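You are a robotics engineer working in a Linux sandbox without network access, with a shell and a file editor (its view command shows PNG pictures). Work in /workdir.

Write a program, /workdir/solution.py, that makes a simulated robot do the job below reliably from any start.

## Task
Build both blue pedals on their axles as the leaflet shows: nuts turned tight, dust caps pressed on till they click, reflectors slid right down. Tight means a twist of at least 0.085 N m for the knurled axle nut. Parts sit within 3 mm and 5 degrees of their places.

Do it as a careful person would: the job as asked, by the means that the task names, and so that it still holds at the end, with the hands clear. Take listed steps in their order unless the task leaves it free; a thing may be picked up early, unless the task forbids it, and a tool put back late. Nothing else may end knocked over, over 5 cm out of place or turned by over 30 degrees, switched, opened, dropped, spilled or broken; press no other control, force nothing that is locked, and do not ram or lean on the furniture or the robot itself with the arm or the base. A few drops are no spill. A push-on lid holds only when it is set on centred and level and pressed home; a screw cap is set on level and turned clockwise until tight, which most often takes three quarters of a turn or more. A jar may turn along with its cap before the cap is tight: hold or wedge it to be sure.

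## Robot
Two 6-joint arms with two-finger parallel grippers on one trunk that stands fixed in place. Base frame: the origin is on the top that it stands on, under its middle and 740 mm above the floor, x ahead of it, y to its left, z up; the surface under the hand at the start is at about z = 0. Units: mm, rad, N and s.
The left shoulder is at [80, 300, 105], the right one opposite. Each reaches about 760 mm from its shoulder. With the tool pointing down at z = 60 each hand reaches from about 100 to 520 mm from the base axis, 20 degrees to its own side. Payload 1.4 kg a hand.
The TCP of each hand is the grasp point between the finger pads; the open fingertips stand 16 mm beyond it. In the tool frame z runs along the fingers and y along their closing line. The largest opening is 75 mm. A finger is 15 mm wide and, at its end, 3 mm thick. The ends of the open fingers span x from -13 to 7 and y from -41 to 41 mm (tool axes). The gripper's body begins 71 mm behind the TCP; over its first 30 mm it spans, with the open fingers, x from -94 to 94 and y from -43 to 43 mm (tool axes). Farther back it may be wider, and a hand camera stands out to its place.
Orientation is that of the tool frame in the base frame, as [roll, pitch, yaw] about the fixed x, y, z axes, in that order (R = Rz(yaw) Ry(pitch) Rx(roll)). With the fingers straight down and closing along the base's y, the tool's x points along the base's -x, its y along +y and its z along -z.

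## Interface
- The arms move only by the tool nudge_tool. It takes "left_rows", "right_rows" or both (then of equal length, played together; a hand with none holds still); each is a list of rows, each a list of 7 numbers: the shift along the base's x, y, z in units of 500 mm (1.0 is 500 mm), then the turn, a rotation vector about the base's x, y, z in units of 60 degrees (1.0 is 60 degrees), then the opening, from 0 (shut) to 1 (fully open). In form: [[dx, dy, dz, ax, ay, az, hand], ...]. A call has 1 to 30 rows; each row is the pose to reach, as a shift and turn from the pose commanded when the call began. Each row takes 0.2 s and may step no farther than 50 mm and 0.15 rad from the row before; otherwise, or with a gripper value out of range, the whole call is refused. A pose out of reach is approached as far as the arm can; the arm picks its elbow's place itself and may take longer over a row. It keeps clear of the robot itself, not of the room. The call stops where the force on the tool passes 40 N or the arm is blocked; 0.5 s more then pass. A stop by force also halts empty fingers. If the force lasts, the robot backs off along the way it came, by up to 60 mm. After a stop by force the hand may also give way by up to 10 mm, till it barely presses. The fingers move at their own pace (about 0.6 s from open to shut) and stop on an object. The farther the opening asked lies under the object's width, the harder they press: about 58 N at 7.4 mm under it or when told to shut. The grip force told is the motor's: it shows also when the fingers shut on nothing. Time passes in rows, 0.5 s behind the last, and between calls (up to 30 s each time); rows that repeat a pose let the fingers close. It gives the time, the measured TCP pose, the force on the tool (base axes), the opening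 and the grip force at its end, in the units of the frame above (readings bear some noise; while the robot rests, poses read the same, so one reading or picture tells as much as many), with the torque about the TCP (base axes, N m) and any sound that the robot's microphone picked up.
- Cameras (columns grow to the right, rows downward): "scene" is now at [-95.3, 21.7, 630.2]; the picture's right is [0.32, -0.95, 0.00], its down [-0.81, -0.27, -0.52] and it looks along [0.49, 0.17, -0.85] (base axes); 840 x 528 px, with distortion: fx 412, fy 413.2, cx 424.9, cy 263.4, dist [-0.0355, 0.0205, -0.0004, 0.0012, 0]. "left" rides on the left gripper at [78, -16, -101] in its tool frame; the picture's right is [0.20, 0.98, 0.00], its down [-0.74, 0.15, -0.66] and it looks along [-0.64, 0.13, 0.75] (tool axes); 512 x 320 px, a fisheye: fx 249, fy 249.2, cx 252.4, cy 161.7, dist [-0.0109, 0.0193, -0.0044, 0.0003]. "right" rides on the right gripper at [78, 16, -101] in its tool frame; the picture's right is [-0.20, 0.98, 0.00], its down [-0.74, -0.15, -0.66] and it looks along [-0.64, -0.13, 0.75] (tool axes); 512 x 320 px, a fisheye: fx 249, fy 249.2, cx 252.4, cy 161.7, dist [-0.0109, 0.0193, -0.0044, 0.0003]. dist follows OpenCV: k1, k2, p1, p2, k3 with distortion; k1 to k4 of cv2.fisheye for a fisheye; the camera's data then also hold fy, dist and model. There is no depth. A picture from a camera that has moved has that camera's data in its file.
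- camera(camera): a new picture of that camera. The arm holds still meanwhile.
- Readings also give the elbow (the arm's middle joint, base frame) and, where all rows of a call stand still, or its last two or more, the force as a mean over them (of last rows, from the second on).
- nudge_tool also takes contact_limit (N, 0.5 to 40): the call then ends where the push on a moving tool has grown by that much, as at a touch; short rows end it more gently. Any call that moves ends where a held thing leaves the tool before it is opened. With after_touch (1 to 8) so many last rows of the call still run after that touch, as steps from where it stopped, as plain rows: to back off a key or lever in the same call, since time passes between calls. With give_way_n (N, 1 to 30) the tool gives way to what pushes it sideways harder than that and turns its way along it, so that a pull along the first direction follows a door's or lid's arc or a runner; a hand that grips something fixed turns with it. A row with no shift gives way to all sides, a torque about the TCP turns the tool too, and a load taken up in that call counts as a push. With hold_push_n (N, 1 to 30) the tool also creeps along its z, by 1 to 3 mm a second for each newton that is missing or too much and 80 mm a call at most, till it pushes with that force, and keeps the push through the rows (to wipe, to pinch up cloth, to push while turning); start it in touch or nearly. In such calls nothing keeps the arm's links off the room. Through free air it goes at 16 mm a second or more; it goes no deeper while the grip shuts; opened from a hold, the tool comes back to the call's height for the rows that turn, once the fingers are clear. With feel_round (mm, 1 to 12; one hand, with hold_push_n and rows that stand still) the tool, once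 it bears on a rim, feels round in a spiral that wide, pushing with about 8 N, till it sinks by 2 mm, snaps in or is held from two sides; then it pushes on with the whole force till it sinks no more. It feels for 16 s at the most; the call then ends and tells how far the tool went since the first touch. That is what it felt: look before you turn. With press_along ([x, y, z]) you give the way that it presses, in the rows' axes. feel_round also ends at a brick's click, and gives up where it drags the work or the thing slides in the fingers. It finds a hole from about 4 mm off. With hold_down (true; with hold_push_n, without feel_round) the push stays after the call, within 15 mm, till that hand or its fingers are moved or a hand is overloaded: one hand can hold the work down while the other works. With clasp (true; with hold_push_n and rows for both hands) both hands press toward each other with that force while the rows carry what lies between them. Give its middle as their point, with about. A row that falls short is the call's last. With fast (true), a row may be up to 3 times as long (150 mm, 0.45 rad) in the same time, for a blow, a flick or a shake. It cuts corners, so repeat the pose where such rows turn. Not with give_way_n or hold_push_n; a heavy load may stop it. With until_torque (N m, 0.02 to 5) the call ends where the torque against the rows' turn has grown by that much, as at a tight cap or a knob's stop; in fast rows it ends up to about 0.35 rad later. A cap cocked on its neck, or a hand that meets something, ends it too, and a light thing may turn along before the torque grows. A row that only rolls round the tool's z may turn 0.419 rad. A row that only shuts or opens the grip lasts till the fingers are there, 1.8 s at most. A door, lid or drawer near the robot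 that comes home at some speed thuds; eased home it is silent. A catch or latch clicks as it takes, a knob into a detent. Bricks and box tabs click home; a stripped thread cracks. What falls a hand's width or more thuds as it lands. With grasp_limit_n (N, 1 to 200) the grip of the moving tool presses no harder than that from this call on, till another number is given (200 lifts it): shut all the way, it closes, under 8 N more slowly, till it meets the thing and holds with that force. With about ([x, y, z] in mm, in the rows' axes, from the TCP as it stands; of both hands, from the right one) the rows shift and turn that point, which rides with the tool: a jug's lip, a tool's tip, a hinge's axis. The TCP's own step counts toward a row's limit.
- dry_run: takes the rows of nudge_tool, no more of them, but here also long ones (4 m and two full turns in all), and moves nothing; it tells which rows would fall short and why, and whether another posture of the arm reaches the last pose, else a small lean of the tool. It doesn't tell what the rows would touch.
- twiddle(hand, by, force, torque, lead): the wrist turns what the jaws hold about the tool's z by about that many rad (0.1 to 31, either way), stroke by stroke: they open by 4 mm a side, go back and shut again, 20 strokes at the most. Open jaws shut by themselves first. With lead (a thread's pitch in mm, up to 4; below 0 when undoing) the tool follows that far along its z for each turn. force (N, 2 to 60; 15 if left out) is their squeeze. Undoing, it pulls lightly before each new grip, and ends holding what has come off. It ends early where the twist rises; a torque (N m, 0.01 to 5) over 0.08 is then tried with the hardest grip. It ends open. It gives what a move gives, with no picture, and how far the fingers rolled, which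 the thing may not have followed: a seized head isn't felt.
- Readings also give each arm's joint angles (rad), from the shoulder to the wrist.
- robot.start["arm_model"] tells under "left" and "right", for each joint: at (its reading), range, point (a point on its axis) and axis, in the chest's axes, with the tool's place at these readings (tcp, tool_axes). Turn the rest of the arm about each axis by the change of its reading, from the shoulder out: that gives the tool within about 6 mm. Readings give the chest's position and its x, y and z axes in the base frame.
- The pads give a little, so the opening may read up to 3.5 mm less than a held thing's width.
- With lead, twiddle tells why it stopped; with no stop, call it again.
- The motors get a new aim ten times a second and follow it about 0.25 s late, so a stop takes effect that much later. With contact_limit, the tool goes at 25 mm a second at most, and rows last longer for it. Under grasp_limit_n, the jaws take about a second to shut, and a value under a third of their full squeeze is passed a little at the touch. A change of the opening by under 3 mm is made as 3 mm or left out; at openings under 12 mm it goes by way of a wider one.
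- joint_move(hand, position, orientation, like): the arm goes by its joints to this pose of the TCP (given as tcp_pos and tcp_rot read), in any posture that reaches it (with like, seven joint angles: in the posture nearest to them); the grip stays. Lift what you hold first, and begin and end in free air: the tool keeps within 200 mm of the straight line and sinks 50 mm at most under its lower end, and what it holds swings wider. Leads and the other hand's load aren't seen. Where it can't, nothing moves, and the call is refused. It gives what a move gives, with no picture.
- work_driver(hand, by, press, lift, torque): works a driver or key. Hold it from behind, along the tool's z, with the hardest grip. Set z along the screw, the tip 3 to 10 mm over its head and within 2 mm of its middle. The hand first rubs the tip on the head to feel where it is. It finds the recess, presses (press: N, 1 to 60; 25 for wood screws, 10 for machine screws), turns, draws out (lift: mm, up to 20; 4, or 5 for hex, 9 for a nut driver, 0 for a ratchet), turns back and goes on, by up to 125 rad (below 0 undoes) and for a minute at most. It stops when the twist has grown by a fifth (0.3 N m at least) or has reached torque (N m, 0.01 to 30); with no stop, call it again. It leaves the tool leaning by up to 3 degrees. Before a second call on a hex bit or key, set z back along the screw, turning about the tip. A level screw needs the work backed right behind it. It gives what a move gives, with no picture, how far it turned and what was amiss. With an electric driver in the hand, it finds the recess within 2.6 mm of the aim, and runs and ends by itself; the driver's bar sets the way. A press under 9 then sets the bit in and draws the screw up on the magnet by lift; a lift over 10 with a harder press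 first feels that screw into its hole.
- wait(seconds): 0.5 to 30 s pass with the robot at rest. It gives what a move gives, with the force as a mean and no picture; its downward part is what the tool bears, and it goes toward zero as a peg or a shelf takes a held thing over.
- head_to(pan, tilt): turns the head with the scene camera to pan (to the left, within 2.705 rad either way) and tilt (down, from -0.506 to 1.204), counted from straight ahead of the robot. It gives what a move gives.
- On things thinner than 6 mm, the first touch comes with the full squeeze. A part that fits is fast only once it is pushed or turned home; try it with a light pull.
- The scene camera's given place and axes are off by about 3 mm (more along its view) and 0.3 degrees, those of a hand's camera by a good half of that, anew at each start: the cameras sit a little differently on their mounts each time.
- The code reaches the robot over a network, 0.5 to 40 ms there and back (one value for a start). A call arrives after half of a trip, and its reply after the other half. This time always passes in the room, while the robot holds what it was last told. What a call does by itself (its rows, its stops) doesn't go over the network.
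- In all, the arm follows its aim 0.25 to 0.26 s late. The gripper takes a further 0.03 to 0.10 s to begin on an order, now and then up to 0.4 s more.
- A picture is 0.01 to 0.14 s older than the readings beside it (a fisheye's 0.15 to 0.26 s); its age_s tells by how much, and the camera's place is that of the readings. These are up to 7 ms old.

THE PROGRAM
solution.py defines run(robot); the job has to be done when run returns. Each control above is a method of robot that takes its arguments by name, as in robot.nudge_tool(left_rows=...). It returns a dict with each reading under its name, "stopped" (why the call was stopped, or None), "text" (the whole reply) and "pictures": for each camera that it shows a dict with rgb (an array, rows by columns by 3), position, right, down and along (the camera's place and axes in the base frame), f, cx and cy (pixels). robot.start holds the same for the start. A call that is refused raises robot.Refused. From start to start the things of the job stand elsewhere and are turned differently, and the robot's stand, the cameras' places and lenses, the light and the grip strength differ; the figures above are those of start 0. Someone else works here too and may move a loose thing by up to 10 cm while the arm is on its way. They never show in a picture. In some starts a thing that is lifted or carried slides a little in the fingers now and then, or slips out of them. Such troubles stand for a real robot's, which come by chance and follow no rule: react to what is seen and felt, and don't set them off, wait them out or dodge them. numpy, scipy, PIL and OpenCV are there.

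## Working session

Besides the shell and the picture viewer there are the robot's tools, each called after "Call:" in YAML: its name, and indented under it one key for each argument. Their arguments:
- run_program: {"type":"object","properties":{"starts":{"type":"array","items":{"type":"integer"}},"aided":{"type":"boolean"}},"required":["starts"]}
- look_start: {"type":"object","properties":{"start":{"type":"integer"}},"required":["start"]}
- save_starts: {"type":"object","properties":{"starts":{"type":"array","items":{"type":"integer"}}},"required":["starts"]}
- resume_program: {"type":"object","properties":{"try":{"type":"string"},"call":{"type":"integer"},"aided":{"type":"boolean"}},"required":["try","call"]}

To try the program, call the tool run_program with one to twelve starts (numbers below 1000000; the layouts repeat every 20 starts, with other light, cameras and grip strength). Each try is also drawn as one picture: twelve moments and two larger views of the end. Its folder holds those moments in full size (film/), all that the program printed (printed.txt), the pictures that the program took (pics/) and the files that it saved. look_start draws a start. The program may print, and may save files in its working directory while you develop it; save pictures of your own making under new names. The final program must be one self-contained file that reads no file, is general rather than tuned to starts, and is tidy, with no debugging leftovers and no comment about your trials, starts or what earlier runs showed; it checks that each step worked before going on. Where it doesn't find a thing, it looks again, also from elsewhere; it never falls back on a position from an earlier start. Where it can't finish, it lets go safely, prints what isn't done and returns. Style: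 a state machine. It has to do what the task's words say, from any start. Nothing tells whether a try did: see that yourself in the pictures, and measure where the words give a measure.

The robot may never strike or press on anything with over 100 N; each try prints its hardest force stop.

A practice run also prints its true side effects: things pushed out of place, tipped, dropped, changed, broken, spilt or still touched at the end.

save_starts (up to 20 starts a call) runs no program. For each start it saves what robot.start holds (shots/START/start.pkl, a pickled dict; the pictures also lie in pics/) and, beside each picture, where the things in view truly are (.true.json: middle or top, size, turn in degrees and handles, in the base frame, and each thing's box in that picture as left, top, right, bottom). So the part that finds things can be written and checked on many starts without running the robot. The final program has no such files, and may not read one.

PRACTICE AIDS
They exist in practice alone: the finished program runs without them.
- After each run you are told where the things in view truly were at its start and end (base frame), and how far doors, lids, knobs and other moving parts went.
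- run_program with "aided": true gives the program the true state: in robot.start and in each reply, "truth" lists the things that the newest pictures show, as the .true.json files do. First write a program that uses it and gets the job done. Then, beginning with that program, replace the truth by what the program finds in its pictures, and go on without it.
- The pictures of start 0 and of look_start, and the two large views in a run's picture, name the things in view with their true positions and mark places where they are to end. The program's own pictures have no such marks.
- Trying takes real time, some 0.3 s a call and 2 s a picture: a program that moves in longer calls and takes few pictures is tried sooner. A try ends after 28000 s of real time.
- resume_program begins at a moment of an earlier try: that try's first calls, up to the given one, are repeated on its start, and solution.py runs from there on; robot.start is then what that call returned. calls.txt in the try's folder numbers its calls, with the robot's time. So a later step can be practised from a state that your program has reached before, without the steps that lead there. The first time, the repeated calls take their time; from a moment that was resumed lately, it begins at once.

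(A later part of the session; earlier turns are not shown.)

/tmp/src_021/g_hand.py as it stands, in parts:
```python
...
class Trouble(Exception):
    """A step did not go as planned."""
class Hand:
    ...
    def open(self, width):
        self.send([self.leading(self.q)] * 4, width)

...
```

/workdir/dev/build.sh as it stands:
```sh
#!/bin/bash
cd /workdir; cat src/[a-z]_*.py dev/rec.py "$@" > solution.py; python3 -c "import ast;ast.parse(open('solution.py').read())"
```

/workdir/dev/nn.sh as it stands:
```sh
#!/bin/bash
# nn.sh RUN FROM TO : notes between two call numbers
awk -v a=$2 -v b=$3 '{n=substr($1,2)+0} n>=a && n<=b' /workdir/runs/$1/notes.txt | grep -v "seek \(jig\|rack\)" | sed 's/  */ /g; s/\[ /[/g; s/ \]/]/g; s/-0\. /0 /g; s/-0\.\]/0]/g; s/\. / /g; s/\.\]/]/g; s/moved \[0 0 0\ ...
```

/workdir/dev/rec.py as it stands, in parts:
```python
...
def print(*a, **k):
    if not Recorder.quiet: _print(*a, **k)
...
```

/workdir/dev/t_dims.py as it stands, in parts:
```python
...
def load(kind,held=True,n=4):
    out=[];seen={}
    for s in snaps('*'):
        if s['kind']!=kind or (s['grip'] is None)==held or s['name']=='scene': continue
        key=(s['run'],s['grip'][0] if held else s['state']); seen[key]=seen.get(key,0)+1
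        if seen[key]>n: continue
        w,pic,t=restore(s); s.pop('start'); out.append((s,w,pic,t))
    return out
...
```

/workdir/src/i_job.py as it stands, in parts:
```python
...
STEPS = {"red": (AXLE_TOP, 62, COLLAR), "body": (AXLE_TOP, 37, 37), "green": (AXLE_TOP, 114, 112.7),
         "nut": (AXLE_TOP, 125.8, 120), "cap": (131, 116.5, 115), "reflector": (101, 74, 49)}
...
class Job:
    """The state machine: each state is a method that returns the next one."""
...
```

```bash
cd /workdir && cat > dev/y3.py <<'EOF'

_align = Job.align
def align(s):
    if not hasattr(s, 'forced'):
        k = int(abs(s.robot.start['left_tcp_pos'][2]) * 10 + abs(s.robot.start['right_tcp_pos'][1]) * 10) % 2
        s.forced = set(list(STEPS)[k::2])
    nxt = _align(s)
    if s.move.seat.kind in s.forced and s.move.seat.carrier is not None:
        s.forced.remove(s.move.seat.kind); s.tries = 3; s.setbacks -= 1
        raise Trouble('forced set-down of the ' + s.move.seat.kind)
    return nxt
Job.align = align
EOF
cat dev/dryall.sh; export OMP_NUM_THREADS=1 OPENBLAS_NUM_THREADS=1; timeout 570 dev/dryall.sh
```

```text
#!/bin/bash
cd /workdir; export OMP_NUM_THREADS=1 OPENBLAS_NUM_THREADS=1
seq 0 19 | xargs -P2 -I{} sh -c 'timeout 250 python3 dev/sim.py {} > /tmp/d{}.txt 2>&1'
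for i in $(seq 0 19); do echo "$i: $(grep -c XX /tmp/d$i.txt) XX; $(grep '== approach' /tmp/d$i.txt | awk '{printf "%s%s%s ", substr($4,1,3), substr($5,1,1), $7}') $(tail -2 /tmp/d$i.txt | tr '\n' ' ')"; done
0: 0 XX; redl1.2 redr1.4 bodr2.2 bodl2.5 grel1.5 grer1.7 nutl2.5 nutr2.7 capl1.5 capr1.7 refl1.9 refl1.8 refr3.2 refl3.3  Both pedals are built. dry run ok, dry_run calls 320 
1: 0 XX; redl1.3 redr1.4 bodl1.5 bodr1.6 grel1.5 grel1.7 nutl2.5 nutr2.6 capr1.4 capl1.8 refl2.7 refl2.9 refl3.0 refr3.2  Both pedals are built. dry run ok, dry_run calls 214 
2: 0 XX; redl1.3 redr1.3 bodr1.4 bodl1.5 grel1.5 grer1.7 nutl2.5 nutr2.6 capl1.5 capr1.8 refr3.0 refr3.0 refr3.2 refl3.3  Both pedals are built. dry run ok, dry_run calls 496 
3: 0 XX; redl1.2 redr1.4 bodl1.9 bodr2.1 grel1.6 grer1.6 nutr2.7 nutl2.8 capr1.4 capl1.5 refl1.8 refl1.8 refl3.4 refr3.7  Both pedals are built. dry run ok, dry_run calls 566 
4: 0 XX; redl1.2 redr1.4 bodl1.4 bodr1.5 grel1.5 grer1.6 nutr2.7 nutl2.7 capl1.5 capr1.6 refl1.7 refl2.9 refl3.0 refr3.4  Both pedals are built. dry run ok, dry_run calls 228 
5: 0 XX; redl1.3 redl1.4 bodl1.9 bodr2.1 grel1.6 grel1.6 nutl2.5 nutr3.0 capl1.5 capl1.9 refl2.7 refl2.7 refl3.0 refl3.2  Both pedals are built. dry run ok, dry_run calls 404 
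6: 0 XX; redl1.2 redr1.4 bodr1.6 bodl1.7 grel1.5 grer1.7 nutr2.7 nutl2.8 capl1.3 capr1.6 refl2.0 refl2.2 refr3.1 refl3.5  Both pedals are built. dry run ok, dry_run calls 338 
7: 0 XX; redl1.2 redr1.4 bodl1.6 bodl1.7 grel1.5 grer1.7 nutl2.5 nutr2.7 capl1.5 capr1.7 refl1.7 refl2.0 refl3.1 refr3.3  Both pedals are built. dry run ok, dry_run calls 344 
8: 0 XX; redl1.2 redr1.4 bodl1.6 bodl2.0 grel1.5 grer1.7 nutr2.8 nutl2.8 capl1.5 capr1.7 refl2.9 refl3.0 refl3.1 refr3.4  Both pedals are built. dry run ok, dry_run calls 366 
9: 0 XX; redl1.1 redl1.4 bodl1.4 bodr2.0 grel1.7 grel1.8 nutl2.5 nutl3.0 capl1.2 capr1.4 refl3.2 refl2.8 refl3.3 refl3.8  Both pedals are built. dry run ok, dry_run calls 588 
10: 0 XX; redr1.4 redl1.4 bodl1.9 bodr2.4 grer1.6 grel1.6 nutr2.7 nutl3.0 capl1.2 capr1.6 refl2.6 refl2.9 refl3.0 refr3.4  Both pedals are built. dry run ok, dry_run calls 310 
11: 0 XX; redl1.2 redr1.5 bodr1.5 bodl1.5 grel1.5 grer2.0 nutr2.5 nutr2.9 capl1.3 capr1.4 refr2.3 refl2.8 refr2.9 refr3.4  Both pedals are built. dry run ok, dry_run calls 676 
12: 0 XX; redl1.2 redr1.4 bodl2.2 bodl2.5 grel1.5 grer1.6 nutl2.5 nutr2.7 capl1.6 capr1.6 refl1.9 refl1.9 refl3.1 refr3.3  Both pedals are built. dry run ok, dry_run calls 334 
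13: 0 XX; redl1.3 redr1.4 bodl1.6 bodr2.4 grer1.6 grel1.7 nutl2.5 nutl2.7 capl1.5 capr1.7 refl1.8 refl1.8 refl3.3 refr3.6  Both pedals are built. dry run ok, dry_run calls 594 
14: 0 XX; redr1.2 redl1.3 bodl1.4 bodr1.5 grel1.5 grer1.7 nutl2.5 nutr2.5 capl1.5 capr1.5 refr2.6 refl2.6 refl2.7 refr3.6  Both pedals are built. dry run ok, dry_run calls 656 
15: 0 XX; redl1.2 redr1.4 bodl1.5 bodr1.6 grel1.5 grer1.6 nutl2.5 nutr3.1 capl1.2 capr1.9 refl2.9 refl3.1 refr3.1 refr3.5  Both pedals are built. dry run ok, dry_run calls 158 
16: 0 XX; redl1.2 redr1.4 bodr1.6 bodl1.9 grel1.5 grer1.6 nutl2.7 nutr2.9 capl1.5 capr1.6 refl2.8 refl2.8 refl3.2 refr3.2  Both pedals are built. dry run ok, dry_run calls 360 
17: 0 XX; redl1.3 redr1.3 bodl1.5 bodr1.7 grel1.5 grer1.5 nutl2.5 nutr2.9 capl1.3 capr1.6 refl3.0 refr3.0 refl3.1 refr3.3  Both pedals are built. dry run ok, dry_run calls 253 
18: 0 XX; redl1.2 redr1.4 bodr1.7 bodl1.7 grel1.5 grer1.6 nutl2.5 nutr2.7 capl1.5 capr1.6 refl1.8 refl2.0 refl3.0 refr3.3  Both pedals are built. dry run ok, dry_run calls 244 
19: 0 XX; redl1.3 redr1.4 bodl1.5 bodr1.8 grer1.6 grel1.6 nutr2.7 nutl2.8 capl1.5 capr1.6 refl2.8 refl2.7 refl3.2 refr3.3  Both pedals are built. dry run ok, dry_run calls 442 
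```

```bash
cd /workdir && dev/build.sh dev/y3.py && tail -12 solution.py
```

```text
_align = Job.align
def align(s):
    if not hasattr(s, 'forced'):
        k = int(abs(s.robot.start['left_tcp_pos'][2]) * 10 + abs(s.robot.start['right_tcp_pos'][1]) * 10) % 2
        s.forced = set(list(STEPS)[k::2])
    nxt = _align(s)
    if s.move.seat.kind in s.forced and s.move.seat.carrier is not None:
        s.forced.remove(s.move.seat.kind); s.tries = 3; s.setbacks -= 1
        raise Trouble('forced set-down of the ' + s.move.seat.kind)
    return nxt
Job.align = align
```

Call:
run_program:
  starts: [140,141,142,143,144,145,146,147,148,149,150,151]
  aided: true

```text
start 140: the program ran to its end; ended at 1918 s after 1693 calls; force stops 0; side effects: none; picture: runs/022_start140/film.png
truly, at the start (base frame, mm): large red bearing middle [256.0, 127.0, 17.0], turned -90.0 degrees; pedal body middle [165.0, 217.0, 39.0], turned 153.0 degrees; small green bearing middle [256.0, 182.0, 17.0], turned -90.0 degrees; pedal reflector middle [255.0, 71.0, 37.0], turned -90.0 degrees; pedal reflector middle [255.0, 35.0, 37.0], turned -90.0 degrees; large red bearing middle [254.0, -93.0, 17.0], turned -90.0 degrees; pedal body middle [258.0, -205.0, 39.0], turned 177.0 degrees; small green bearing middle [253.0, -148.0, 17.0], turned -90.0 degrees; pedal reflector middle [255.0, -1.0, 37.0], turned -90.0 degrees; pedal reflector middle [254.0, -37.0, 37.0], turned -90.0 degrees; knurled axle nut middle [448.0, 201.0, 6.0], turned 96.0 degrees; pedal dust cap middle [286.0, 262.0, 11.0], turned 53.0 degrees; knurled axle nut middle [427.0, -150.0, 6.0], turned 131.0 degrees; pedal dust cap middle [476.0, -131.0, 11.0], turned 128.0 degrees; arbor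 spacer middle [425.0, -300.0, 6.0], turned -90.0 degrees; arbor spacer middle [315.0, -400.0, 77.0], turned -90.0 degrees
truly, at the end (base frame, mm): pedal body middle [385.0, -10.0, 76.0], turned 91.0 degrees; pedal reflector middle [384.0, 93.0, 81.0], turned -91.0 degrees; pedal reflector middle [386.0, 167.0, 81.0], turned -91.0 degrees; pedal body middle [385.0, 130.0, 76.0], turned -91.0 degrees; pedal reflector middle [385.0, 27.0, 81.0], turned -89.0 degrees; pedal reflector middle [385.0, -47.0, 81.0], turned -88.0 degrees; pedal dust cap middle [385.0, 130.0, 126.0], turned 38.0 degrees; pedal dust cap middle [385.0, -10.0, 126.0], turned 145.0 degrees; arbor spacer middle [315.0, -400.0, 77.0], turned -90.0 degrees; steel wire wheel middle [315.0, -400.0, 65.0], turned -90.0 degrees; folded grey shorts middle [356.0, 510.0, 24.0], turned -89.0 degrees; stripping disc middle [425.0, -380.0, 7.0], turned -90.0 degrees; brass wheel middle [275.0, -280.0, 6.0], turned -90.0 degrees; arbor flange middle [425.0, -460.0, 5.0], turned -90.0 degrees; arbor spacer middle [425.0, -300.0, 6.0], turned -90.0 degrees; folded grey shorts middle [362.0, 516.0, 8.0], turned -91.0 degrees
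align: forced set-down of the red
align: forced set-down of the green
align: forced set-down of the cap
Both pedals are built.
real 2650 s, cpu 96 s

start 141: the program ran to its end; ended at 2292 s after 1645 calls; force stops 0; side effects: none; picture: runs/022_start141/film.png
truly, at the start (base frame, mm): large red bearing middle [271.0, 241.0, 17.0], turned -84.0 degrees; pedal body middle [163.0, 111.0, 39.0], turned 89.0 degrees; small green bearing middle [265.0, 296.0, 17.0], turned -84.0 degrees; pedal reflector middle [277.0, 185.0, 37.0], turned -84.0 degrees; pedal reflector middle [280.0, 150.0, 37.0], turned -84.0 degrees; large red bearing middle [294.0, 22.0, 17.0], turned -84.0 degrees; pedal body middle [438.0, -101.0, 39.0], turned -144.0 degrees; small green bearing middle [300.0, -32.0, 17.0], turned -84.0 degrees; pedal reflector middle [284.0, 114.0, 37.0], turned -84.0 degrees; pedal reflector middle [288.0, 78.0, 37.0], turned -84.0 degrees; knurled axle nut middle [451.0, 222.0, 6.0], turned -172.0 degrees; pedal dust cap middle [542.0, 293.0, 11.0], turned 55.0 degrees; knurled axle nut middle [312.0, -100.0, 6.0], turned 65.0 degrees; pedal dust cap middle [255.0, -91.0, 11.0], turned 18.0 degrees; arbor spacer middle [425.0, -300.0, 6.0], turned -90.0 degrees; arbor spacer middle [315.0, -400.0, 77.0], turned -90.0 degrees
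truly, at the end (base frame, mm): pedal body middle [385.0, 130.0, 76.0], turned 88.0 degrees; pedal reflector middle [384.0, 93.0, 81.0], turned -93.0 degrees; pedal reflector middle [386.0, 167.0, 81.0], turned -92.0 degrees; pedal body middle [385.0, -10.0, 76.0], turned -90.0 degrees; pedal reflector middle [385.0, 27.0, 81.0], turned -90.0 degrees; pedal reflector middle [385.0, -47.0, 81.0], turned -90.0 degrees; pedal dust cap middle [385.0, -10.0, 126.0], turned 10.0 degrees; pedal dust cap middle [385.0, 130.0, 126.0], turned 63.0 degrees; arbor spacer middle [315.0, -400.0, 77.0], turned -90.0 degrees; steel wire wheel middle [315.0, -400.0, 65.0], turned -90.0 degrees; folded grey shorts middle [356.0, 510.0, 24.0], turned -89.0 degrees; stripping disc middle [425.0, -380.0, 7.0], turned -90.0 degrees; brass wheel middle [275.0, -280.0, 6.0], turned -90.0 degrees; arbor flange middle [425.0, -460.0, 5.0], turned -90.0 degrees; folded grey shorts middle [362.0, 516.0, 8.0], turned -91.0 degrees; arbor spacer middle [425.0, -300.0, 6.0], turned -90.0 degrees
align: forced set-down of the red
align: forced set-down of the green
press_home: the nut is not down
insert: the nut catches at a height of 129 mm
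insert: the nut catches at a height of 130 mm
press_home: the nut is not down
align: forced set-down of the cap
Both pedals are built.
real 3102 s, cpu 102 s

start 142: the program ran to its end; ended at 2033 s after 2061 calls; force stops 0; side effects: none; picture: runs/022_start142/film.png
truly, at the start (base frame, mm): large red bearing middle [220.0, 19.0, 17.0], turned -89.0 degrees; pedal body middle [402.0, 55.0, 39.0], turned -89.0 degrees; small green bearing middle [219.0, 74.0, 17.0], turned -89.0 degrees; pedal reflector middle [220.0, -37.0, 37.0], turned -89.0 degrees; pedal reflector middle [221.0, -73.0, 37.0], turned -89.0 degrees; large red bearing middle [222.0, -201.0, 17.0], turned -89.0 degrees; pedal body middle [275.0, -112.0, 39.0], turned -89.0 degrees; small green bearing middle [222.0, -256.0, 17.0], turned -89.0 degrees; pedal reflector middle [221.0, -109.0, 37.0], turned -89.0 degrees; pedal reflector middle [221.0, -145.0, 37.0], turned -89.0 degrees; knurled axle nut middle [401.0, 133.0, 6.0], turned -113.0 degrees; pedal dust cap middle [218.0, 201.0, 11.0], turned -8.0 degrees; knurled axle nut middle [402.0, -73.0, 6.0], turned 93.0 degrees; pedal dust cap middle [426.0, -179.0, 11.0], turned 125.0 degrees; arbor spacer middle [375.0, -400.0, 6.0], turned -90.0 degrees; folded grey shorts middle [306.0, 410.0, 24.0], turned -89.0 degrees
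truly, at the end (base frame, mm): pedal body middle [335.0, 30.0, 76.0], turned -92.0 degrees; pedal reflector middle [336.0, 67.0, 81.0], turned -93.0 degrees; pedal reflector middle [335.0, -146.0, 81.0], turned -90.0 degrees; pedal body middle [335.0, -110.0, 76.0], turned -90.0 degrees; pedal reflector middle [335.0, -73.0, 81.0], turned -91.0 degrees; pedal reflector middle [333.0, -7.0, 81.0], turned -91.0 degrees; pedal dust cap middle [335.0, 30.0, 126.0], turned -54.0 degrees; pedal dust cap middle [335.0, -110.0, 126.0], turned 139.0 degrees; arbor spacer middle [265.0, -500.0, 77.0], turned -90.0 degrees; folded grey shorts middle [306.0, 410.0, 24.0], turned -89.0 degrees; steel wire wheel middle [265.0, -500.0, 65.0], turned -90.0 degrees; folded grey shorts middle [312.0, 416.0, 8.0], turned -91.0 degrees; arbor spacer middle [375.0, -400.0, 6.0], turned -90.0 degrees; brass wheel middle [225.0, -380.0, 6.0], turned -90.0 degrees; stripping disc middle [375.0, -480.0, 7.0], turned -90.0 degrees; arbor flange middle [375.0, -560.0, 5.0], turned -90.0 degrees
align: forced set-down of the red
align: forced set-down of the green
align: forced set-down of the cap
Both pedals are built.
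real 2865 s, cpu 99 s

start 143: the program ran to its end; ended at 2192 s after 1738 calls; force stops 0; side effects: none; picture: runs/022_start143/film.png
truly, at the start (base frame, mm): large red bearing middle [238.0, 171.0, 17.0], turned -96.0 degrees; pedal body middle [417.0, 227.0, 39.0], turned 175.0 degrees; small green bearing middle [243.0, 226.0, 17.0], turned -96.0 degrees; pedal reflector middle [232.0, 116.0, 37.0], turned -96.0 degrees; pedal reflector middle [228.0, 80.0, 37.0], turned -96.0 degrees; large red bearing middle [215.0, -48.0, 17.0], turned -96.0 degrees; pedal body middle [394.0, -179.0, 39.0], turned -5.0 degrees; small green bearing middle [209.0, -102.0, 17.0], turned -96.0 degrees; pedal reflector middle [224.0, 44.0, 37.0], turned -96.0 degrees; pedal reflector middle [221.0, 8.0, 37.0], turned -96.0 degrees; knurled axle nut middle [317.0, 46.0, 6.0], turned -163.0 degrees; pedal dust cap middle [318.0, 266.0, 11.0], turned 82.0 degrees; knurled axle nut middle [443.0, -134.0, 6.0], turned 12.0 degrees; pedal dust cap middle [278.0, -174.0, 11.0], turned -47.0 degrees; arbor spacer middle [425.0, -300.0, 6.0], turned -90.0 degrees; arbor spacer middle [315.0, -400.0, 77.0], turned -90.0 degrees
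truly, at the end (base frame, mm): pedal body middle [385.0, 130.0, 76.0], turned 88.0 degrees; pedal reflector middle [384.0, 93.0, 81.0], turned -92.0 degrees; pedal reflector middle [386.0, 27.0, 81.0], turned -91.0 degrees; pedal body middle [385.0, -10.0, 76.0], turned 89.0 degrees; pedal reflector middle [384.0, -47.0, 81.0], turned -91.0 degrees; pedal reflector middle [385.0, 167.0, 81.0], turned -94.0 degrees; pedal dust cap middle [385.0, 130.0, 126.0], turned 52.0 degrees; pedal dust cap middle [385.0, -10.0, 126.0], turned -32.0 degrees; arbor spacer middle [315.0, -400.0, 77.0], turned -90.0 degrees; steel wire wheel middle [315.0, -400.0, 65.0], turned -90.0 degrees; folded grey shorts middle [356.0, 510.0, 24.0], turned -89.0 degrees; stripping disc middle [425.0, -380.0, 7.0], turned -90.0 degrees; brass wheel middle [275.0, -280.0, 6.0], turned -90.0 degrees; folded grey shorts middle [362.0, 516.0, 8.0], turned -91.0 degrees; arbor flange middle [425.0, -460.0, 5.0], turned -90.0 degrees; arbor spacer middle [425.0, -300.0, 6.0], turned -90.0 degrees
align: forced set-down of the body
align: forced set-down of the nut
press_home: the nut is not down
align: forced set-down of the reflector
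Both pedals are built.
real 2992 s, cpu 102 s

start 144: the program ran to its end; ended at 4807 s after 3052 calls; force stops 0; side effects: pd reflector is still touched; picture: runs/022_start144/film.png
truly, at the start (base frame, mm): large red bearing middle [262.0, 185.0, 17.0], turned -94.0 degrees; pedal body middle [459.0, 126.0, 39.0], turned -91.0 degrees; small green bearing middle [266.0, 240.0, 17.0], turned -94.0 degrees; pedal reflector middle [258.0, 129.0, 37.0], turned -94.0 degrees; pedal reflector middle [255.0, 93.0, 37.0], turned -94.0 degrees; large red bearing middle [246.0, -35.0, 17.0], turned -94.0 degrees; pedal body middle [310.0, -183.0, 39.0], turned 77.0 degrees; small green bearing middle [242.0, -89.0, 17.0], turned -94.0 degrees; pedal reflector middle [253.0, 57.0, 37.0], turned -94.0 degrees; pedal reflector middle [250.0, 21.0, 37.0], turned -94.0 degrees; knurled axle nut middle [315.0, 5.0, 6.0], turned -155.0 degrees; pedal dust cap middle [444.0, 216.0, 11.0], turned 120.0 degrees; knurled axle nut middle [427.0, -99.0, 6.0], turned -74.0 degrees; pedal dust cap middle [402.0, -182.0, 11.0], turned -11.0 degrees; arbor spacer middle [425.0, -300.0, 6.0], turned -90.0 degrees; arbor spacer middle [315.0, -400.0, 77.0], turned -90.0 degrees
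truly, at the end (base frame, mm): pedal body middle [385.0, 130.0, 76.0], turned -89.0 degrees; pedal reflector middle [258.0, 91.0, 56.0], turned -95.0 degrees; pedal reflector middle [384.0, 168.0, 81.0], turned -89.0 degrees; pedal body middle [385.0, -10.0, 76.0], turned 88.0 degrees; pedal reflector middle [258.0, 44.0, 37.0], turned -95.0 degrees; pedal reflector middle [255.0, 8.0, 37.0], turned -95.0 degrees; pedal dust cap middle [385.0, -10.0, 126.0], turned 20.0 degrees; pedal parts board middle [260.0, 61.0, 12.0], turned -95.0 degrees; arbor spacer middle [315.0, -400.0, 77.0], turned -90.0 degrees; steel wire wheel middle [315.0, -400.0, 65.0], turned -90.0 degrees; brass wheel middle [275.0, -280.0, 6.0], turned -90.0 degrees; stripping disc middle [425.0, -380.0, 7.0], turned -90.0 degrees; arbor flange middle [425.0, -460.0, 5.0], turned -90.0 degrees; arbor spacer middle [425.0, -300.0, 6.0], turned -90.0 degrees; knurled arbor nut middle [425.0, -530.0, 9.0], turned -90.0 degrees; scrap tray middle [295.0, -575.0, 14.0], turned -90.0 degrees
align: forced set-down of the red
bring: stopped in row 6 (right hand): the held thing left the tool; the commanded pose is now the measured one
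align: forced set-down of the green
tighten: the fingers have not got the nut
tighten: the fingers have not got the nut
tighten: the fingers have not got the nut
tighten: the fingers have not got the nut
tighten: the fingers have not got the nut
tighten: the fingers have not got the nut
tighten: the fingers have not got the nut
tighten: the fingers have not got the nut
tighten: the fingers have not got the nut
align: forced set-down of the cap
insert: the reflector catches at a height of 99 mm
insert: the reflector catches at a height of 99 mm
insert: the reflector catches at a height of 99 mm
insert: the reflector catches at a height of 100 mm
insert: the reflector catches at a height of 23 mm
insert: the reflector catches at a height of 23 mm
insert: the reflector catches at a height of 23 mm
insert: the reflector catches at a height of 23 mm
insert: the reflector catches at a height of 23 mm
insert: the reflector catches at a height of 23 mm
insert: the reflector catches at a height of 23 mm
insert: the reflector catches at a height of 23 mm
insert: the reflector catches at a height of 23 mm
insert: the reflector catches at a height of 23 mm
insert: the reflector catches at a height of 23 mm
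insert: the reflector catches at a height of 23 mm
insert: the reflector catches at a height of 23 mm
insert: the reflector catches at a height of 23 mm
insert: the reflector catches at a height of 23 mm
insert: the reflector catches at a height of 23 mm
insert: the reflector catches at a height of 23 mm
insert: the reflector catches at a height of 23 mm
Not done: reflector
real 6150 s, cpu 186 s

start 145: the program ran to its end; ended at 509 s after 1832 calls; force stops 0; side effects: pd body is still touched; picture: runs/022_start145/film.png
truly, at the start (base frame, mm): large red bearing middle [230.0, 217.0, 17.0], turned -93.0 degrees; pedal body middle [468.0, 91.0, 39.0], turned -155.0 degrees; small green bearing middle [233.0, 272.0, 17.0], turned -93.0 degrees; pedal reflector middle [228.0, 161.0, 37.0], turned -93.0 degrees; pedal reflector middle [226.0, 125.0, 37.0], turned -93.0 degrees; large red bearing middle [219.0, -2.0, 17.0], turned -93.0 degrees; pedal body middle [406.0, -166.0, 39.0], turned -52.0 degrees; small green bearing middle [216.0, -57.0, 17.0], turned -93.0 degrees; pedal reflector middle [224.0, 89.0, 37.0], turned -93.0 degrees; pedal reflector middle [222.0, 53.0, 37.0], turned -93.0 degrees; knurled axle nut middle [440.0, 251.0, 6.0], turned -178.0 degrees; pedal dust cap middle [305.0, 193.0, 11.0], turned -166.0 degrees; knurled axle nut middle [426.0, -65.0, 6.0], turned -126.0 degrees; pedal dust cap middle [289.0, -80.0, 11.0], turned -128.0 degrees; arbor spacer middle [315.0, -350.0, 77.0], turned -90.0 degrees; steel wire wheel middle [315.0, -350.0, 65.0], turned -90.0 degrees
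truly, at the end (base frame, mm): large red bearing middle [385.0, 180.0, 38.0], turned -106.0 degrees; pedal body middle [54.0, 300.0, 411.0], turned -105.0 degrees; small green bearing middle [233.0, 272.0, 17.0], turned -93.0 degrees; pedal reflector middle [227.0, 161.0, 37.0], turned -93.0 degrees; pedal reflector middle [226.0, 126.0, 37.0], turned -93.0 degrees; large red bearing middle [385.0, 40.0, 38.0], turned -60.0 degrees; pedal body middle [406.0, -166.0, 39.0], turned -52.0 degrees; small green bearing middle [216.0, -57.0, 17.0], turned -93.0 degrees; pedal reflector middle [224.0, 90.0, 37.0], turned -93.0 degrees; pedal reflector middle [222.0, 54.0, 37.0], turned -93.0 degrees; knurled axle nut middle [440.0, 251.0, 6.0], turned -178.0 degrees; pedal dust cap middle [305.0, 193.0, 11.0], turned -166.0 degrees; knurled axle nut middle [426.0, -65.0, 6.0], turned -126.0 degrees; pedal dust cap middle [289.0, -80.0, 11.0], turned -128.0 degrees; arbor spacer middle [315.0, -350.0, 77.0], turned -90.0 degrees; steel wire wheel middle [315.0, -350.0, 65.0], turned -90.0 degrees
align: forced set-down of the body
bring: no free way
bring: no free way
bring: no free way
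bring: no free way
bring: no free way
bring: no free way
bring: no free way
bring: no free way
bring: no free way
bring: no free way
bring: no free way
bring: no free way
bring: no free way
bring: no free way
bring: no free way
bring: no free way
bring: no free way
bring: no free way
bring: no free way
bring: no free way
bring: no free way
bring: no free way
bring: no free way
bring: no free way
bring: no free way
bring: no free way
bring: no free way
bring: no free way
bring: no free way
bring: no free way
bring: no free way
bring: no free way
Not done: body, green, nut, cap, reflector
real 1051 s, cpu 185 s

start 146: the program ran to its end; ended at 2193 s after 2004 calls; force stops 0; side effects: none; picture: runs/022_start146/film.png
truly, at the start (base frame, mm): large red bearing middle [228.0, 97.0, 17.0], turned -87.0 degrees; pedal body middle [428.0, 277.0, 39.0], turned 56.0 degrees; small green bearing middle [226.0, 152.0, 17.0], turned -87.0 degrees; pedal reflector middle [231.0, 42.0, 37.0], turned -87.0 degrees; pedal reflector middle [233.0, 6.0, 37.0], turned -87.0 degrees; large red bearing middle [240.0, -122.0, 17.0], turned -87.0 degrees; pedal body middle [453.0, -119.0, 39.0], turned -66.0 degrees; small green bearing middle [242.0, -177.0, 17.0], turned -87.0 degrees; pedal reflector middle [235.0, -30.0, 37.0], turned -87.0 degrees; pedal reflector middle [237.0, -66.0, 37.0], turned -87.0 degrees; knurled axle nut middle [303.0, 172.0, 6.0], turned 70.0 degrees; pedal dust cap middle [271.0, 229.0, 11.0], turned 82.0 degrees; knurled axle nut middle [296.0, -125.0, 6.0], turned 122.0 degrees; pedal dust cap middle [371.0, -184.0, 11.0], turned -100.0 degrees; arbor spacer middle [425.0, -300.0, 6.0], turned -90.0 degrees;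 arbor spacer middle [315.0, -400.0, 77.0], turned -90.0 degrees
truly, at the end (base frame, mm): pedal body middle [385.0, 130.0, 76.0], turned 88.0 degrees; pedal reflector middle [385.0, 167.0, 81.0], turned -91.0 degrees; pedal reflector middle [384.0, 93.0, 81.0], turned -92.0 degrees; pedal body middle [385.0, -10.0, 76.0], turned -92.0 degrees; pedal reflector middle [387.0, 27.0, 81.0], turned -92.0 degrees; pedal reflector middle [384.0, -47.0, 81.0], turned -92.0 degrees; pedal dust cap middle [385.0, 130.0, 126.0], turned 52.0 degrees; pedal dust cap middle [385.0, -10.0, 126.0], turned -85.0 degrees; arbor spacer middle [315.0, -400.0, 77.0], turned -90.0 degrees; steel wire wheel middle [315.0, -400.0, 65.0], turned -90.0 degrees; folded grey shorts middle [356.0, 510.0, 24.0], turned -89.0 degrees; stripping disc middle [425.0, -380.0, 7.0], turned -90.0 degrees; brass wheel middle [275.0, -280.0, 6.0], turned -90.0 degrees; arbor flange middle [425.0, -460.0, 5.0], turned -90.0 degrees; arbor spacer middle [425.0, -300.0, 6.0], turned -90.0 degrees; folded grey shorts middle [362.0, 516.0, 8.0], turned -91.0 degrees
align: forced set-down of the red
align: forced set-down of the green
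align: forced set-down of the cap
insert: the reflector catches at a height of 99 mm
insert: the reflector catches at a height of 99 mm
Both pedals are built.
real 3121 s, cpu 101 s

start 147: the program ran to its end; ended at 1942 s after 1671 calls; force stops 0; side effects: none; picture: runs/022_start147/film.png
truly, at the start (base frame, mm): large red bearing middle [260.0, 165.0, 17.0], turned -92.0 degrees; pedal body middle [297.0, 309.0, 39.0], turned 172.0 degrees; small green bearing middle [263.0, 220.0, 17.0], turned -92.0 degrees; pedal reflector middle [258.0, 109.0, 37.0], turned -92.0 degrees; pedal reflector middle [256.0, 73.0, 37.0], turned -92.0 degrees; large red bearing middle [251.0, -55.0, 17.0], turned -92.0 degrees; pedal body middle [126.0, -37.0, 39.0], turned 31.0 degrees; small green bearing middle [248.0, -110.0, 17.0], turned -92.0 degrees; pedal reflector middle [255.0, 37.0, 37.0], turned -92.0 degrees; pedal reflector middle [253.0, 1.0, 37.0], turned -92.0 degrees; knurled axle nut middle [418.0, 235.0, 6.0], turned -111.0 degrees; pedal dust cap middle [432.0, 278.0, 11.0], turned 13.0 degrees; knurled axle nut middle [390.0, -173.0, 6.0], turned -178.0 degrees; pedal dust cap middle [346.0, -248.0, 11.0], turned -48.0 degrees; arbor spacer middle [425.0, -300.0, 6.0], turned -90.0 degrees; arbor spacer middle [315.0, -400.0, 77.0], turned -90.0 degrees
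truly, at the end (base frame, mm): pedal body middle [385.0, -10.0, 76.0], turned 90.0 degrees; pedal reflector middle [385.0, 26.0, 81.0], turned -90.0 degrees; pedal reflector middle [383.0, 93.0, 81.0], turned -94.0 degrees; pedal body middle [385.0, 130.0, 76.0], turned 88.0 degrees; pedal reflector middle [385.0, 167.0, 81.0], turned -92.0 degrees; pedal reflector middle [385.0, -47.0, 81.0], turned -91.0 degrees; pedal dust cap middle [385.0, 130.0, 126.0], turned -18.0 degrees; pedal dust cap middle [385.0, -10.0, 126.0], turned -18.0 degrees; arbor spacer middle [315.0, -400.0, 77.0], turned -90.0 degrees; steel wire wheel middle [315.0, -400.0, 65.0], turned -90.0 degrees; folded grey shorts middle [356.0, 510.0, 24.0], turned -89.0 degrees; stripping disc middle [425.0, -380.0, 7.0], turned -90.0 degrees; brass wheel middle [275.0, -280.0, 6.0], turned -90.0 degrees; arbor flange middle [425.0, -460.0, 5.0], turned -90.0 degrees; folded grey shorts middle [362.0, 516.0, 8.0], turned -91.0 degrees; arbor spacer middle [425.0, -300.0, 6.0], turned -90.0 degrees
align: forced set-down of the red
align: forced set-down of the green
approach: the nut is not where it was
align: forced set-down of the cap
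Both pedals are built.
real 2706 s, cpu 99 s

start 148: the program ran to its end; ended at 2123 s after 2526 calls; force stops 0; side effects: none; picture: runs/022_start148/film.png
truly, at the start (base frame, mm): large red bearing middle [243.0, 135.0, 17.0], turned -94.0 degrees; pedal body middle [414.0, 300.0, 39.0], turned -17.0 degrees; small green bearing middle [247.0, 190.0, 17.0], turned -94.0 degrees; pedal reflector middle [238.0, 80.0, 37.0], turned -94.0 degrees; pedal reflector middle [236.0, 44.0, 37.0], turned -94.0 degrees; large red bearing middle [226.0, -84.0, 17.0], turned -94.0 degrees; pedal body middle [476.0, -3.0, 39.0], turned 76.0 degrees; small green bearing middle [221.0, -139.0, 17.0], turned -94.0 degrees; pedal reflector middle [233.0, 8.0, 37.0], turned -94.0 degrees; pedal reflector middle [230.0, -28.0, 37.0], turned -94.0 degrees; knurled axle nut middle [310.0, 168.0, 6.0], turned 152.0 degrees; pedal dust cap middle [224.0, 258.0, 11.0], turned -106.0 degrees; knurled axle nut middle [334.0, -105.0, 6.0], turned 29.0 degrees; pedal dust cap middle [385.0, -162.0, 11.0], turned 117.0 degrees; arbor spacer middle [425.0, -300.0, 6.0], turned -90.0 degrees; arbor spacer middle [315.0, -400.0, 77.0], turned -90.0 degrees
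truly, at the end (base frame, mm): pedal body middle [385.0, -10.0, 76.0], turned -90.0 degrees; pedal reflector middle [384.0, 93.0, 81.0], turned -91.0 degrees; pedal reflector middle [385.0, 167.0, 81.0], turned -91.0 degrees; pedal body middle [385.0, 130.0, 76.0], turned 89.0 degrees; pedal reflector middle [385.0, 26.0, 81.0], turned -90.0 degrees; pedal reflector middle [384.0, -47.0, 81.0], turned -90.0 degrees; pedal dust cap middle [385.0, 130.0, 126.0], turned -166.0 degrees; pedal dust cap middle [385.0, -10.0, 126.0], turned 132.0 degrees; arbor spacer middle [315.0, -400.0, 77.0], turned -90.0 degrees; steel wire wheel middle [315.0, -400.0, 65.0], turned -90.0 degrees; folded grey shorts middle [356.0, 510.0, 24.0], turned -89.0 degrees; stripping disc middle [425.0, -380.0, 7.0], turned -90.0 degrees; brass wheel middle [275.0, -280.0, 6.0], turned -90.0 degrees; arbor flange middle [425.0, -460.0, 5.0], turned -90.0 degrees; folded grey shorts middle [362.0, 516.0, 8.0], turned -91.0 degrees; arbor spacer middle [425.0, -300.0, 6.0], turned -90.0 degrees
align: forced set-down of the red
align: forced set-down of the green
choose: no hand can take the green
align: forced set-down of the cap
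insert: the reflector catches at a height of 99 mm
Both pedals are built.
real 2937 s, cpu 109 s

start 149: the program ran to its end; ended at 2870 s after 2250 calls; force stops 0; side effects: none; picture: runs/022_start149/film.png
truly, at the start (base frame, mm): large red bearing middle [204.0, 181.0, 17.0], turned -92.0 degrees; pedal body middle [418.0, 260.0, 39.0], turned -46.0 degrees; small green bearing middle [205.0, 236.0, 17.0], turned -92.0 degrees; pedal reflector middle [202.0, 125.0, 37.0], turned -92.0 degrees; pedal reflector middle [201.0, 89.0, 37.0], turned -92.0 degrees; large red bearing middle [196.0, -39.0, 17.0], turned -92.0 degrees; pedal body middle [402.0, -138.0, 39.0], turned 177.0 degrees; small green bearing middle [195.0, -94.0, 17.0], turned -92.0 degrees; pedal reflector middle [199.0, 53.0, 37.0], turned -92.0 degrees; pedal reflector middle [198.0, 17.0, 37.0], turned -92.0 degrees; knurled axle nut middle [270.0, 233.0, 6.0], turned 134.0 degrees; pedal dust cap middle [376.0, 358.0, 11.0], turned 71.0 degrees; knurled axle nut middle [303.0, -58.0, 6.0], turned -6.0 degrees; pedal dust cap middle [317.0, -157.0, 11.0], turned 69.0 degrees; stripping disc middle [375.0, -330.0, 7.0], turned -90.0 degrees; arbor spacer middle [375.0, -250.0, 6.0], turned -90.0 degrees
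truly, at the end (base frame, mm): pedal body middle [335.0, 180.0, 76.0], turned -90.0 degrees; pedal reflector middle [335.0, 217.0, 81.0], turned -90.0 degrees; pedal reflector middle [335.0, 2.0, 81.0], turned -90.0 degrees; pedal body middle [335.0, 40.0, 76.0], turned -90.0 degrees; pedal reflector middle [335.0, 143.0, 81.0], turned -90.0 degrees; pedal reflector middle [335.0, 76.0, 81.0], turned -90.0 degrees; pedal dust cap middle [335.0, 180.0, 126.0], turned 60.0 degrees; pedal dust cap middle [335.0, 40.0, 126.0], turned 84.0 degrees; arbor spacer middle [265.0, -350.0, 77.0], turned -90.0 degrees; steel wire wheel middle [265.0, -350.0, 65.0], turned -90.0 degrees; arbor flange middle [375.0, -410.0, 5.0], turned -90.0 degrees; stripping disc middle [375.0, -330.0, 7.0], turned -90.0 degrees; knurled arbor nut middle [375.0, -480.0, 9.0], turned -90.0 degrees; scrap tray middle [245.0, -525.0, 14.0], turned -90.0 degrees; folded grey shorts middle [306.0, 560.0, 24.0], turned -89.0 degrees; arbor spacer middle [375.0, -250.0, 6.0], turned -90.0 degrees
align: forced set-down of the red
bring: stopped in row 5 (right hand): the held thing left the tool; the commanded pose is now the measured one
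align: forced set-down of the green
insert: the green catches at a height of 129 mm
insert: the green catches at a height of 128 mm
insert: the green catches at a height of 127 mm
insert: the green catches at a height of 127 mm
insert: the green catches at a height of 128 mm
grasp: the fingers have not got the green
insert: the green catches at a height of 128 mm
insert: the green catches at a height of 127 mm
insert: the green catches at a height of 126 mm
approach: something holds the arm back
align: forced set-down of the cap
Both pedals are built.
real 3908 s, cpu 124 s

start 150: the program ran to its end; ended at 1999 s after 1409 calls; force stops 0; side effects: none; picture: runs/022_start150/film.png
truly, at the start (base frame, mm): large red bearing middle [245.0, 244.0, 17.0], turned -88.0 degrees; pedal body middle [468.0, 285.0, 39.0], turned 4.0 degrees; small green bearing middle [244.0, 299.0, 17.0], turned -88.0 degrees; pedal reflector middle [247.0, 188.0, 37.0], turned -88.0 degrees; pedal reflector middle [249.0, 152.0, 37.0], turned -88.0 degrees; large red bearing middle [253.0, 24.0, 17.0], turned -88.0 degrees; pedal body middle [384.0, -177.0, 39.0], turned 158.0 degrees; small green bearing middle [255.0, -31.0, 17.0], turned -88.0 degrees; pedal reflector middle [250.0, 116.0, 37.0], turned -88.0 degrees; pedal reflector middle [251.0, 80.0, 37.0], turned -88.0 degrees; knurled axle nut middle [318.0, 156.0, 6.0], turned 6.0 degrees; pedal dust cap middle [334.0, 308.0, 11.0], turned -16.0 degrees; knurled axle nut middle [461.0, -114.0, 6.0], turned -93.0 degrees; pedal dust cap middle [246.0, -189.0, 11.0], turned 109.0 degrees; arbor spacer middle [425.0, -300.0, 6.0], turned -90.0 degrees; arbor spacer middle [315.0, -400.0, 77.0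], turned -90.0 degrees
truly, at the end (base frame, mm): pedal body middle [385.0, 130.0, 76.0], turned -91.0 degrees; pedal reflector middle [384.0, 27.0, 81.0], turned -89.0 degrees; pedal reflector middle [384.0, 93.0, 81.0], turned -91.0 degrees; pedal body middle [385.0, -10.0, 76.0], turned 91.0 degrees; pedal reflector middle [385.0, 167.0, 81.0], turned -91.0 degrees; pedal reflector middle [385.0, -47.0, 81.0], turned -92.0 degrees; pedal dust cap middle [385.0, 130.0, 126.0], turned -46.0 degrees; pedal dust cap middle [385.0, -10.0, 126.0], turned 140.0 degrees; arbor spacer middle [315.0, -400.0, 77.0], turned -90.0 degrees; steel wire wheel middle [315.0, -400.0, 65.0], turned -90.0 degrees; folded grey shorts middle [356.0, 510.0, 24.0], turned -89.0 degrees; stripping disc middle [425.0, -380.0, 7.0], turned -90.0 degrees; brass wheel middle [275.0, -280.0, 6.0], turned -90.0 degrees; arbor flange middle [425.0, -460.0, 5.0], turned -90.0 degrees; arbor spacer middle [425.0, -300.0, 6.0], turned -90.0 degrees; folded grey shorts middle [362.0, 516.0, 8.0], turned -91.0 degrees
align: forced set-down of the body
align: forced set-down of the nut
align: forced set-down of the reflector
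Both pedals are built.
real 2826 s, cpu 98 s

start 151: the program ran to its end; ended at 1861 s after 1897 calls; force stops 0; side effects: none; picture: runs/022_start151/film.png
truly, at the start (base frame, mm): large red bearing middle [170.0, 31.0, 17.0], turned -90.0 degrees; pedal body middle [397.0, 156.0, 39.0], turned 141.0 degrees; small green bearing middle [170.0, 86.0, 17.0], turned -90.0 degrees; pedal reflector middle [170.0, -25.0, 37.0], turned -90.0 degrees; pedal reflector middle [169.0, -61.0, 37.0], turned -90.0 degrees; large red bearing middle [169.0, -189.0, 17.0], turned -90.0 degrees; pedal body middle [430.0, -193.0, 39.0], turned 107.0 degrees; small green bearing middle [168.0, -244.0, 17.0], turned -90.0 degrees; pedal reflector middle [169.0, -97.0, 37.0], turned -90.0 degrees; pedal reflector middle [169.0, -133.0, 37.0], turned -90.0 degrees; knurled axle nut middle [235.0, 78.0, 6.0], turned -49.0 degrees; pedal dust cap middle [254.0, 165.0, 11.0], turned -165.0 degrees; knurled axle nut middle [260.0, -176.0, 6.0], turned 147.0 degrees; pedal dust cap middle [327.0, -272.0, 11.0], turned -169.0 degrees; arbor spacer middle [375.0, -400.0, 6.0], turned -90.0 degrees; folded grey shorts middle [306.0, 410.0, 24.0], turned -89.0 degrees
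truly, at the end (base frame, mm): pedal body middle [335.0, 30.0, 76.0], turned 90.0 degrees; pedal reflector middle [336.0, 67.0, 81.0], turned -92.0 degrees; pedal reflector middle [335.0, -7.0, 81.0], turned -90.0 degrees; pedal body middle [335.0, -110.0, 76.0], turned 89.0 degrees; pedal reflector middle [335.0, -147.0, 81.0], turned -92.0 degrees; pedal reflector middle [336.0, -73.0, 81.0], turned -91.0 degrees; pedal dust cap middle [335.0, 30.0, 126.0], turned 180.0 degrees; pedal dust cap middle [335.0, -110.0, 126.0], turned -137.0 degrees; arbor spacer middle [265.0, -500.0, 77.0], turned -90.0 degrees; steel wire wheel middle [265.0, -500.0, 65.0], turned -90.0 degrees; folded grey shorts middle [306.0, 410.0, 24.0], turned -89.0 degrees; folded grey shorts middle [312.0, 416.0, 8.0], turned -91.0 degrees; arbor spacer middle [375.0, -400.0, 6.0], turned -90.0 degrees; brass wheel middle [225.0, -380.0, 6.0], turned -90.0 degrees; stripping disc middle [375.0, -480.0, 7.0], turned -90.0 degrees; arbor flange middle [375.0, -560.0, 5.0], turned -90.0 degrees
align: forced set-down of the red
align: forced set-down of the green
grasp: the arm fell short
align: forced set-down of the cap
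Both pedals are built.
real 2598 s, cpu 100 s
```

```bash
cd /workdir && cp -r src /tmp/src_022 && export OMP_NUM_THREADS=1 OPENBLAS_NUM_THREADS=1 && for r in runs/022_*; do echo "== $r $(grep XX $r/notes.txt | grep -v forced | sed 's/ *XX Trouble(.//; s/.)$//' | cut -c1-42 | awk '{k=$0; sub(/^#[0-9]+/,"",k); if(k!=p) printf "%s; ",$0; p=k}')"; done
```

```text
== runs/022_start140 
== runs/022_start141 #959the nut is not down; #983the nut catches at a height of 129 mm; #1003the nut catches at a height of 130 mm; #1030the nut is not down; 
== runs/022_start142 
== runs/022_start143 #1042the nut is not down; 
== runs/022_start144 #536stopped in row 6 (right hand): the hel; #1341the fingers have not got the nut; #2206the reflector catches at a height of ; 
== runs/022_start145 #371no free way; 
== runs/022_start146 #1818the reflector catches at a height of ; 
== runs/022_start147 #1153the nut is not where it was; 
== runs/022_start148 #2350the reflector catches at a height of ; 
== runs/022_start149 #620stopped in row 5 (right hand): the hel; #1057the green catches at a height of 129 ; #1098the green catches at a height of 128 ; #1139the green catches at a height of 127 ; #1365the green catches at a height of 128 ; #1398the fingers have not got the green; #1485the green catches at a height of 128 ; #1526the green catches at a height of 127 ; #1567the green catches at a height of 126 ; #1620something holds the arm back; 
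== runs/022_start150 
== runs/022_start151 #934the arm fell short; 
```

```bash
cd /workdir && export OMP_NUM_THREADS=1 OPENBLAS_NUM_THREADS=1 && (ls runs | grep ^022 | xargs -P2 -n1 timeout 560 python3 dev/jdump.py > /tmp/jd.txt 2>&1 &) ; dev/nn.sh 022_start144 528 552 170 | grep -v "seek \(cap\|nut\)"; echo; dev/nn.sh 022_start149 612 636 170 | grep -v "seek \(cap\|nut\)"; python3 - <<'EOF'
import pickle
for run,a in (('144',536),('149',620)):
    L=pickle.load(open('/workdir/runs/022_start%s/log.pkl'%run,'rb'))
    for i in range(a-4,a+3):
        n,k,r=L[i]
        print(run,i,n,r.get('time'),r.get('right_tcp_pos'),r.get('right_width'),r.get('right_gripper_force'),r.get('heard'),[(u['centre'],u['tilt'],u['yaw']) for u in r.get('truth') or [] if 'body' in u['name'] and u['centre'][2]!=76])
EOF
```

```text
#530 seek body seen 0.73/0.73 at [308.1 -179.3 0] true-est [1.9 -3.7 0] z [0.0, 78.0] tilt 0 est 0.0
#530 == grasp 
#531 glide to z 83.9 miss [0.3 0.3 0.8] F [-0.6, -0.2, 2.5] w 39.9
#533 take body 0.74 at [308.4 -179.3 -0.2] moved [0.3 0 -0.2] w 25.6 50.1 true-est [1.7 -3.8 0.2] z [0.0, 78.0] tilt 0 est 0.2
#535 seek body seen 0.73/0.74 at [303.4 -181.8 14.4] true-est [2 -3.6 -0.4] z [13.0, 93.0] tilt 1 est 1.0
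#535 == bring 
#536 !! None stopped in row 6 (right hand): the held thing left the tool; the commanded pose is now the measured one
#536 XX Trouble('stopped in row 6 (right hand): the held thing left the tool; the commanded pose is now the measured one')
#536 == recover 
#536 open [-0.02, 0.04, -0.02] grip 38.7 0.0
#539 == survey 
#543 == approach body right cost 1.5 lean 24 -45 -45 from [334.8 -143.8 0]
#545 seek body seen 0.77/0.77 at [334.8 -143.8 0] moved [0 0 0] [0 0 -0.1] true-est [2.2 -3.2 0] z [0.0, 78.0] tilt 0 est 0.0
#550 seek body seen 0.75/0.76 at [334.8 -143.9 0] moved [0 0 0] [0 0 -0.1] true-est [2.2 -3.1 0] z [0.0, 78.0] tilt 0 est 0.0
#550 == grasp 
#551 glide to z 84.0 miss [0.1 0.9 0.9] F [0.1, -0.7, 1.8] w 39.9

#614 seek body seen 0.75/0.76 at [406.9 -139.1 0] true-est [-4.9 1.1 0] z [0.0, 78.0] tilt 0 est 0.0
#614 == grasp 
#615 glide to z 83.8 miss [0.6 0.1 0.3] F [1.0, -0.6, 2.5] w 39.9
#617 take body 0.74 at [406.4 -138.8 0.1] moved [-0.5 0.2 0.1] w 25.7 59.7 true-est [-3.5 0.8 -0.1] z [0.0, 78.0] tilt 0 est 0.2
#619 seek body seen 0.78/0.78 at [402.2 -141.5 16.3] true-est [-3.9 1 -1.3] z [14.0, 94.0] tilt 1 est 1.2
#619 == bring 
#620 !! None stopped in row 5 (right hand): the held thing left the tool; the commanded pose is now the measured one
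#620 XX Trouble('stopped in row 5 (right hand): the held thing left the tool; the commanded pose is now the measured one')
#620 == recover 
#620 open [-0.03, -0.01, 0.01] grip 45.8 0.0
#623 == survey 
#627 == approach body right cost 2.1 lean 36 -180 0 from [390.7 -136.6 0]
#629 seek body seen 0.80/0.80 at [390.6 -136.6 0] moved [0 0 0] [0 0 0.1] true-est [-3.6 0.6 0] z [0.0, 78.0] tilt 0 est 0.0
#632 seek body seen 0.79/0.80 at [390.5 -136.6 0] moved [-0.1 0 0] [0 0 0] true-est [-3.5 0.6 0] z [0.0, 78.0] tilt 0 est 0.0
#632 == grasp 
#633 glide to z 83.6 miss [0.8 -0.3 1] F [-0.1, -0.4, 2.9] w 39.9
#635 take body 0.71 at [390.3 -136.7 0.4] moved [-0.3 -0.1 0.4] w 26.4 59.8 true-est [-3.3 0.8 -0.4] z [0.0, 78.0] tilt 0 est 0.1
144 532 nudge_tool 425.1 [307.3, -173.1, 93.6] 25.6 50.1 None [([310.0, -183.0, 39.0], 0, 77.0)]
144 533 camera None None None None None [([310.0, -183.0, 39.0], 0, 77.0)]
144 534 nudge_tool 427.6 [304.4, -174.8, 108.1] 25.6 50.0 None [([306.0, -185.0, 53.0], 1, 77.0)]
144 535 camera None None None None None [([306.0, -185.0, 53.0], 1, 77.0)]
144 536 nudge_tool 430.7 [312.5, -170.7, 172.2] 0.0 38.7 None [([337.0, -147.0, 39.0], 0, 84.0)]
144 537 nudge_tool 432.0 [312.5, -170.7, 172.2] 0.0 38.3 None [([337.0, -147.0, 39.0], 0, 84.0)]
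144 538 nudge_tool 433.7 [311.9, -170.5, 178.4] 0.0 38.2 None [([337.0, -147.0, 39.0], 0, 84.0)]
149 616 nudge_tool 306.6 [399.6, -135.7, 81.2] 25.7 59.7 None [([403.0, -138.0, 39.0], 0, 177.0)]
149 617 camera None None None None None [([403.0, -138.0, 39.0], 0, 177.0)]
149 618 nudge_tool 308.9 [396.5, -137.8, 97.4] 25.7 60.5 None [([399.0, -140.0, 54.0], 1, 177.0)]
149 619 camera None None None None None [([399.0, -140.0, 54.0], 1, 177.0)]
149 620 nudge_tool 311.7 [405.0, -134.1, 150.2] 0.0 45.8 None [([387.0, -136.0, 39.0], 0, -176.0)]
149 621 nudge_tool 313.0 [404.7, -133.3, 150.2] 0.0 46.5 None [([387.0, -136.0, 39.0], 0, -176.0)]
149 622 nudge_tool 314.7 [404.0, -134.5, 156.4] 0.0 45.7 None [([387.0, -136.0, 39.0], 0, -176.0)]
```

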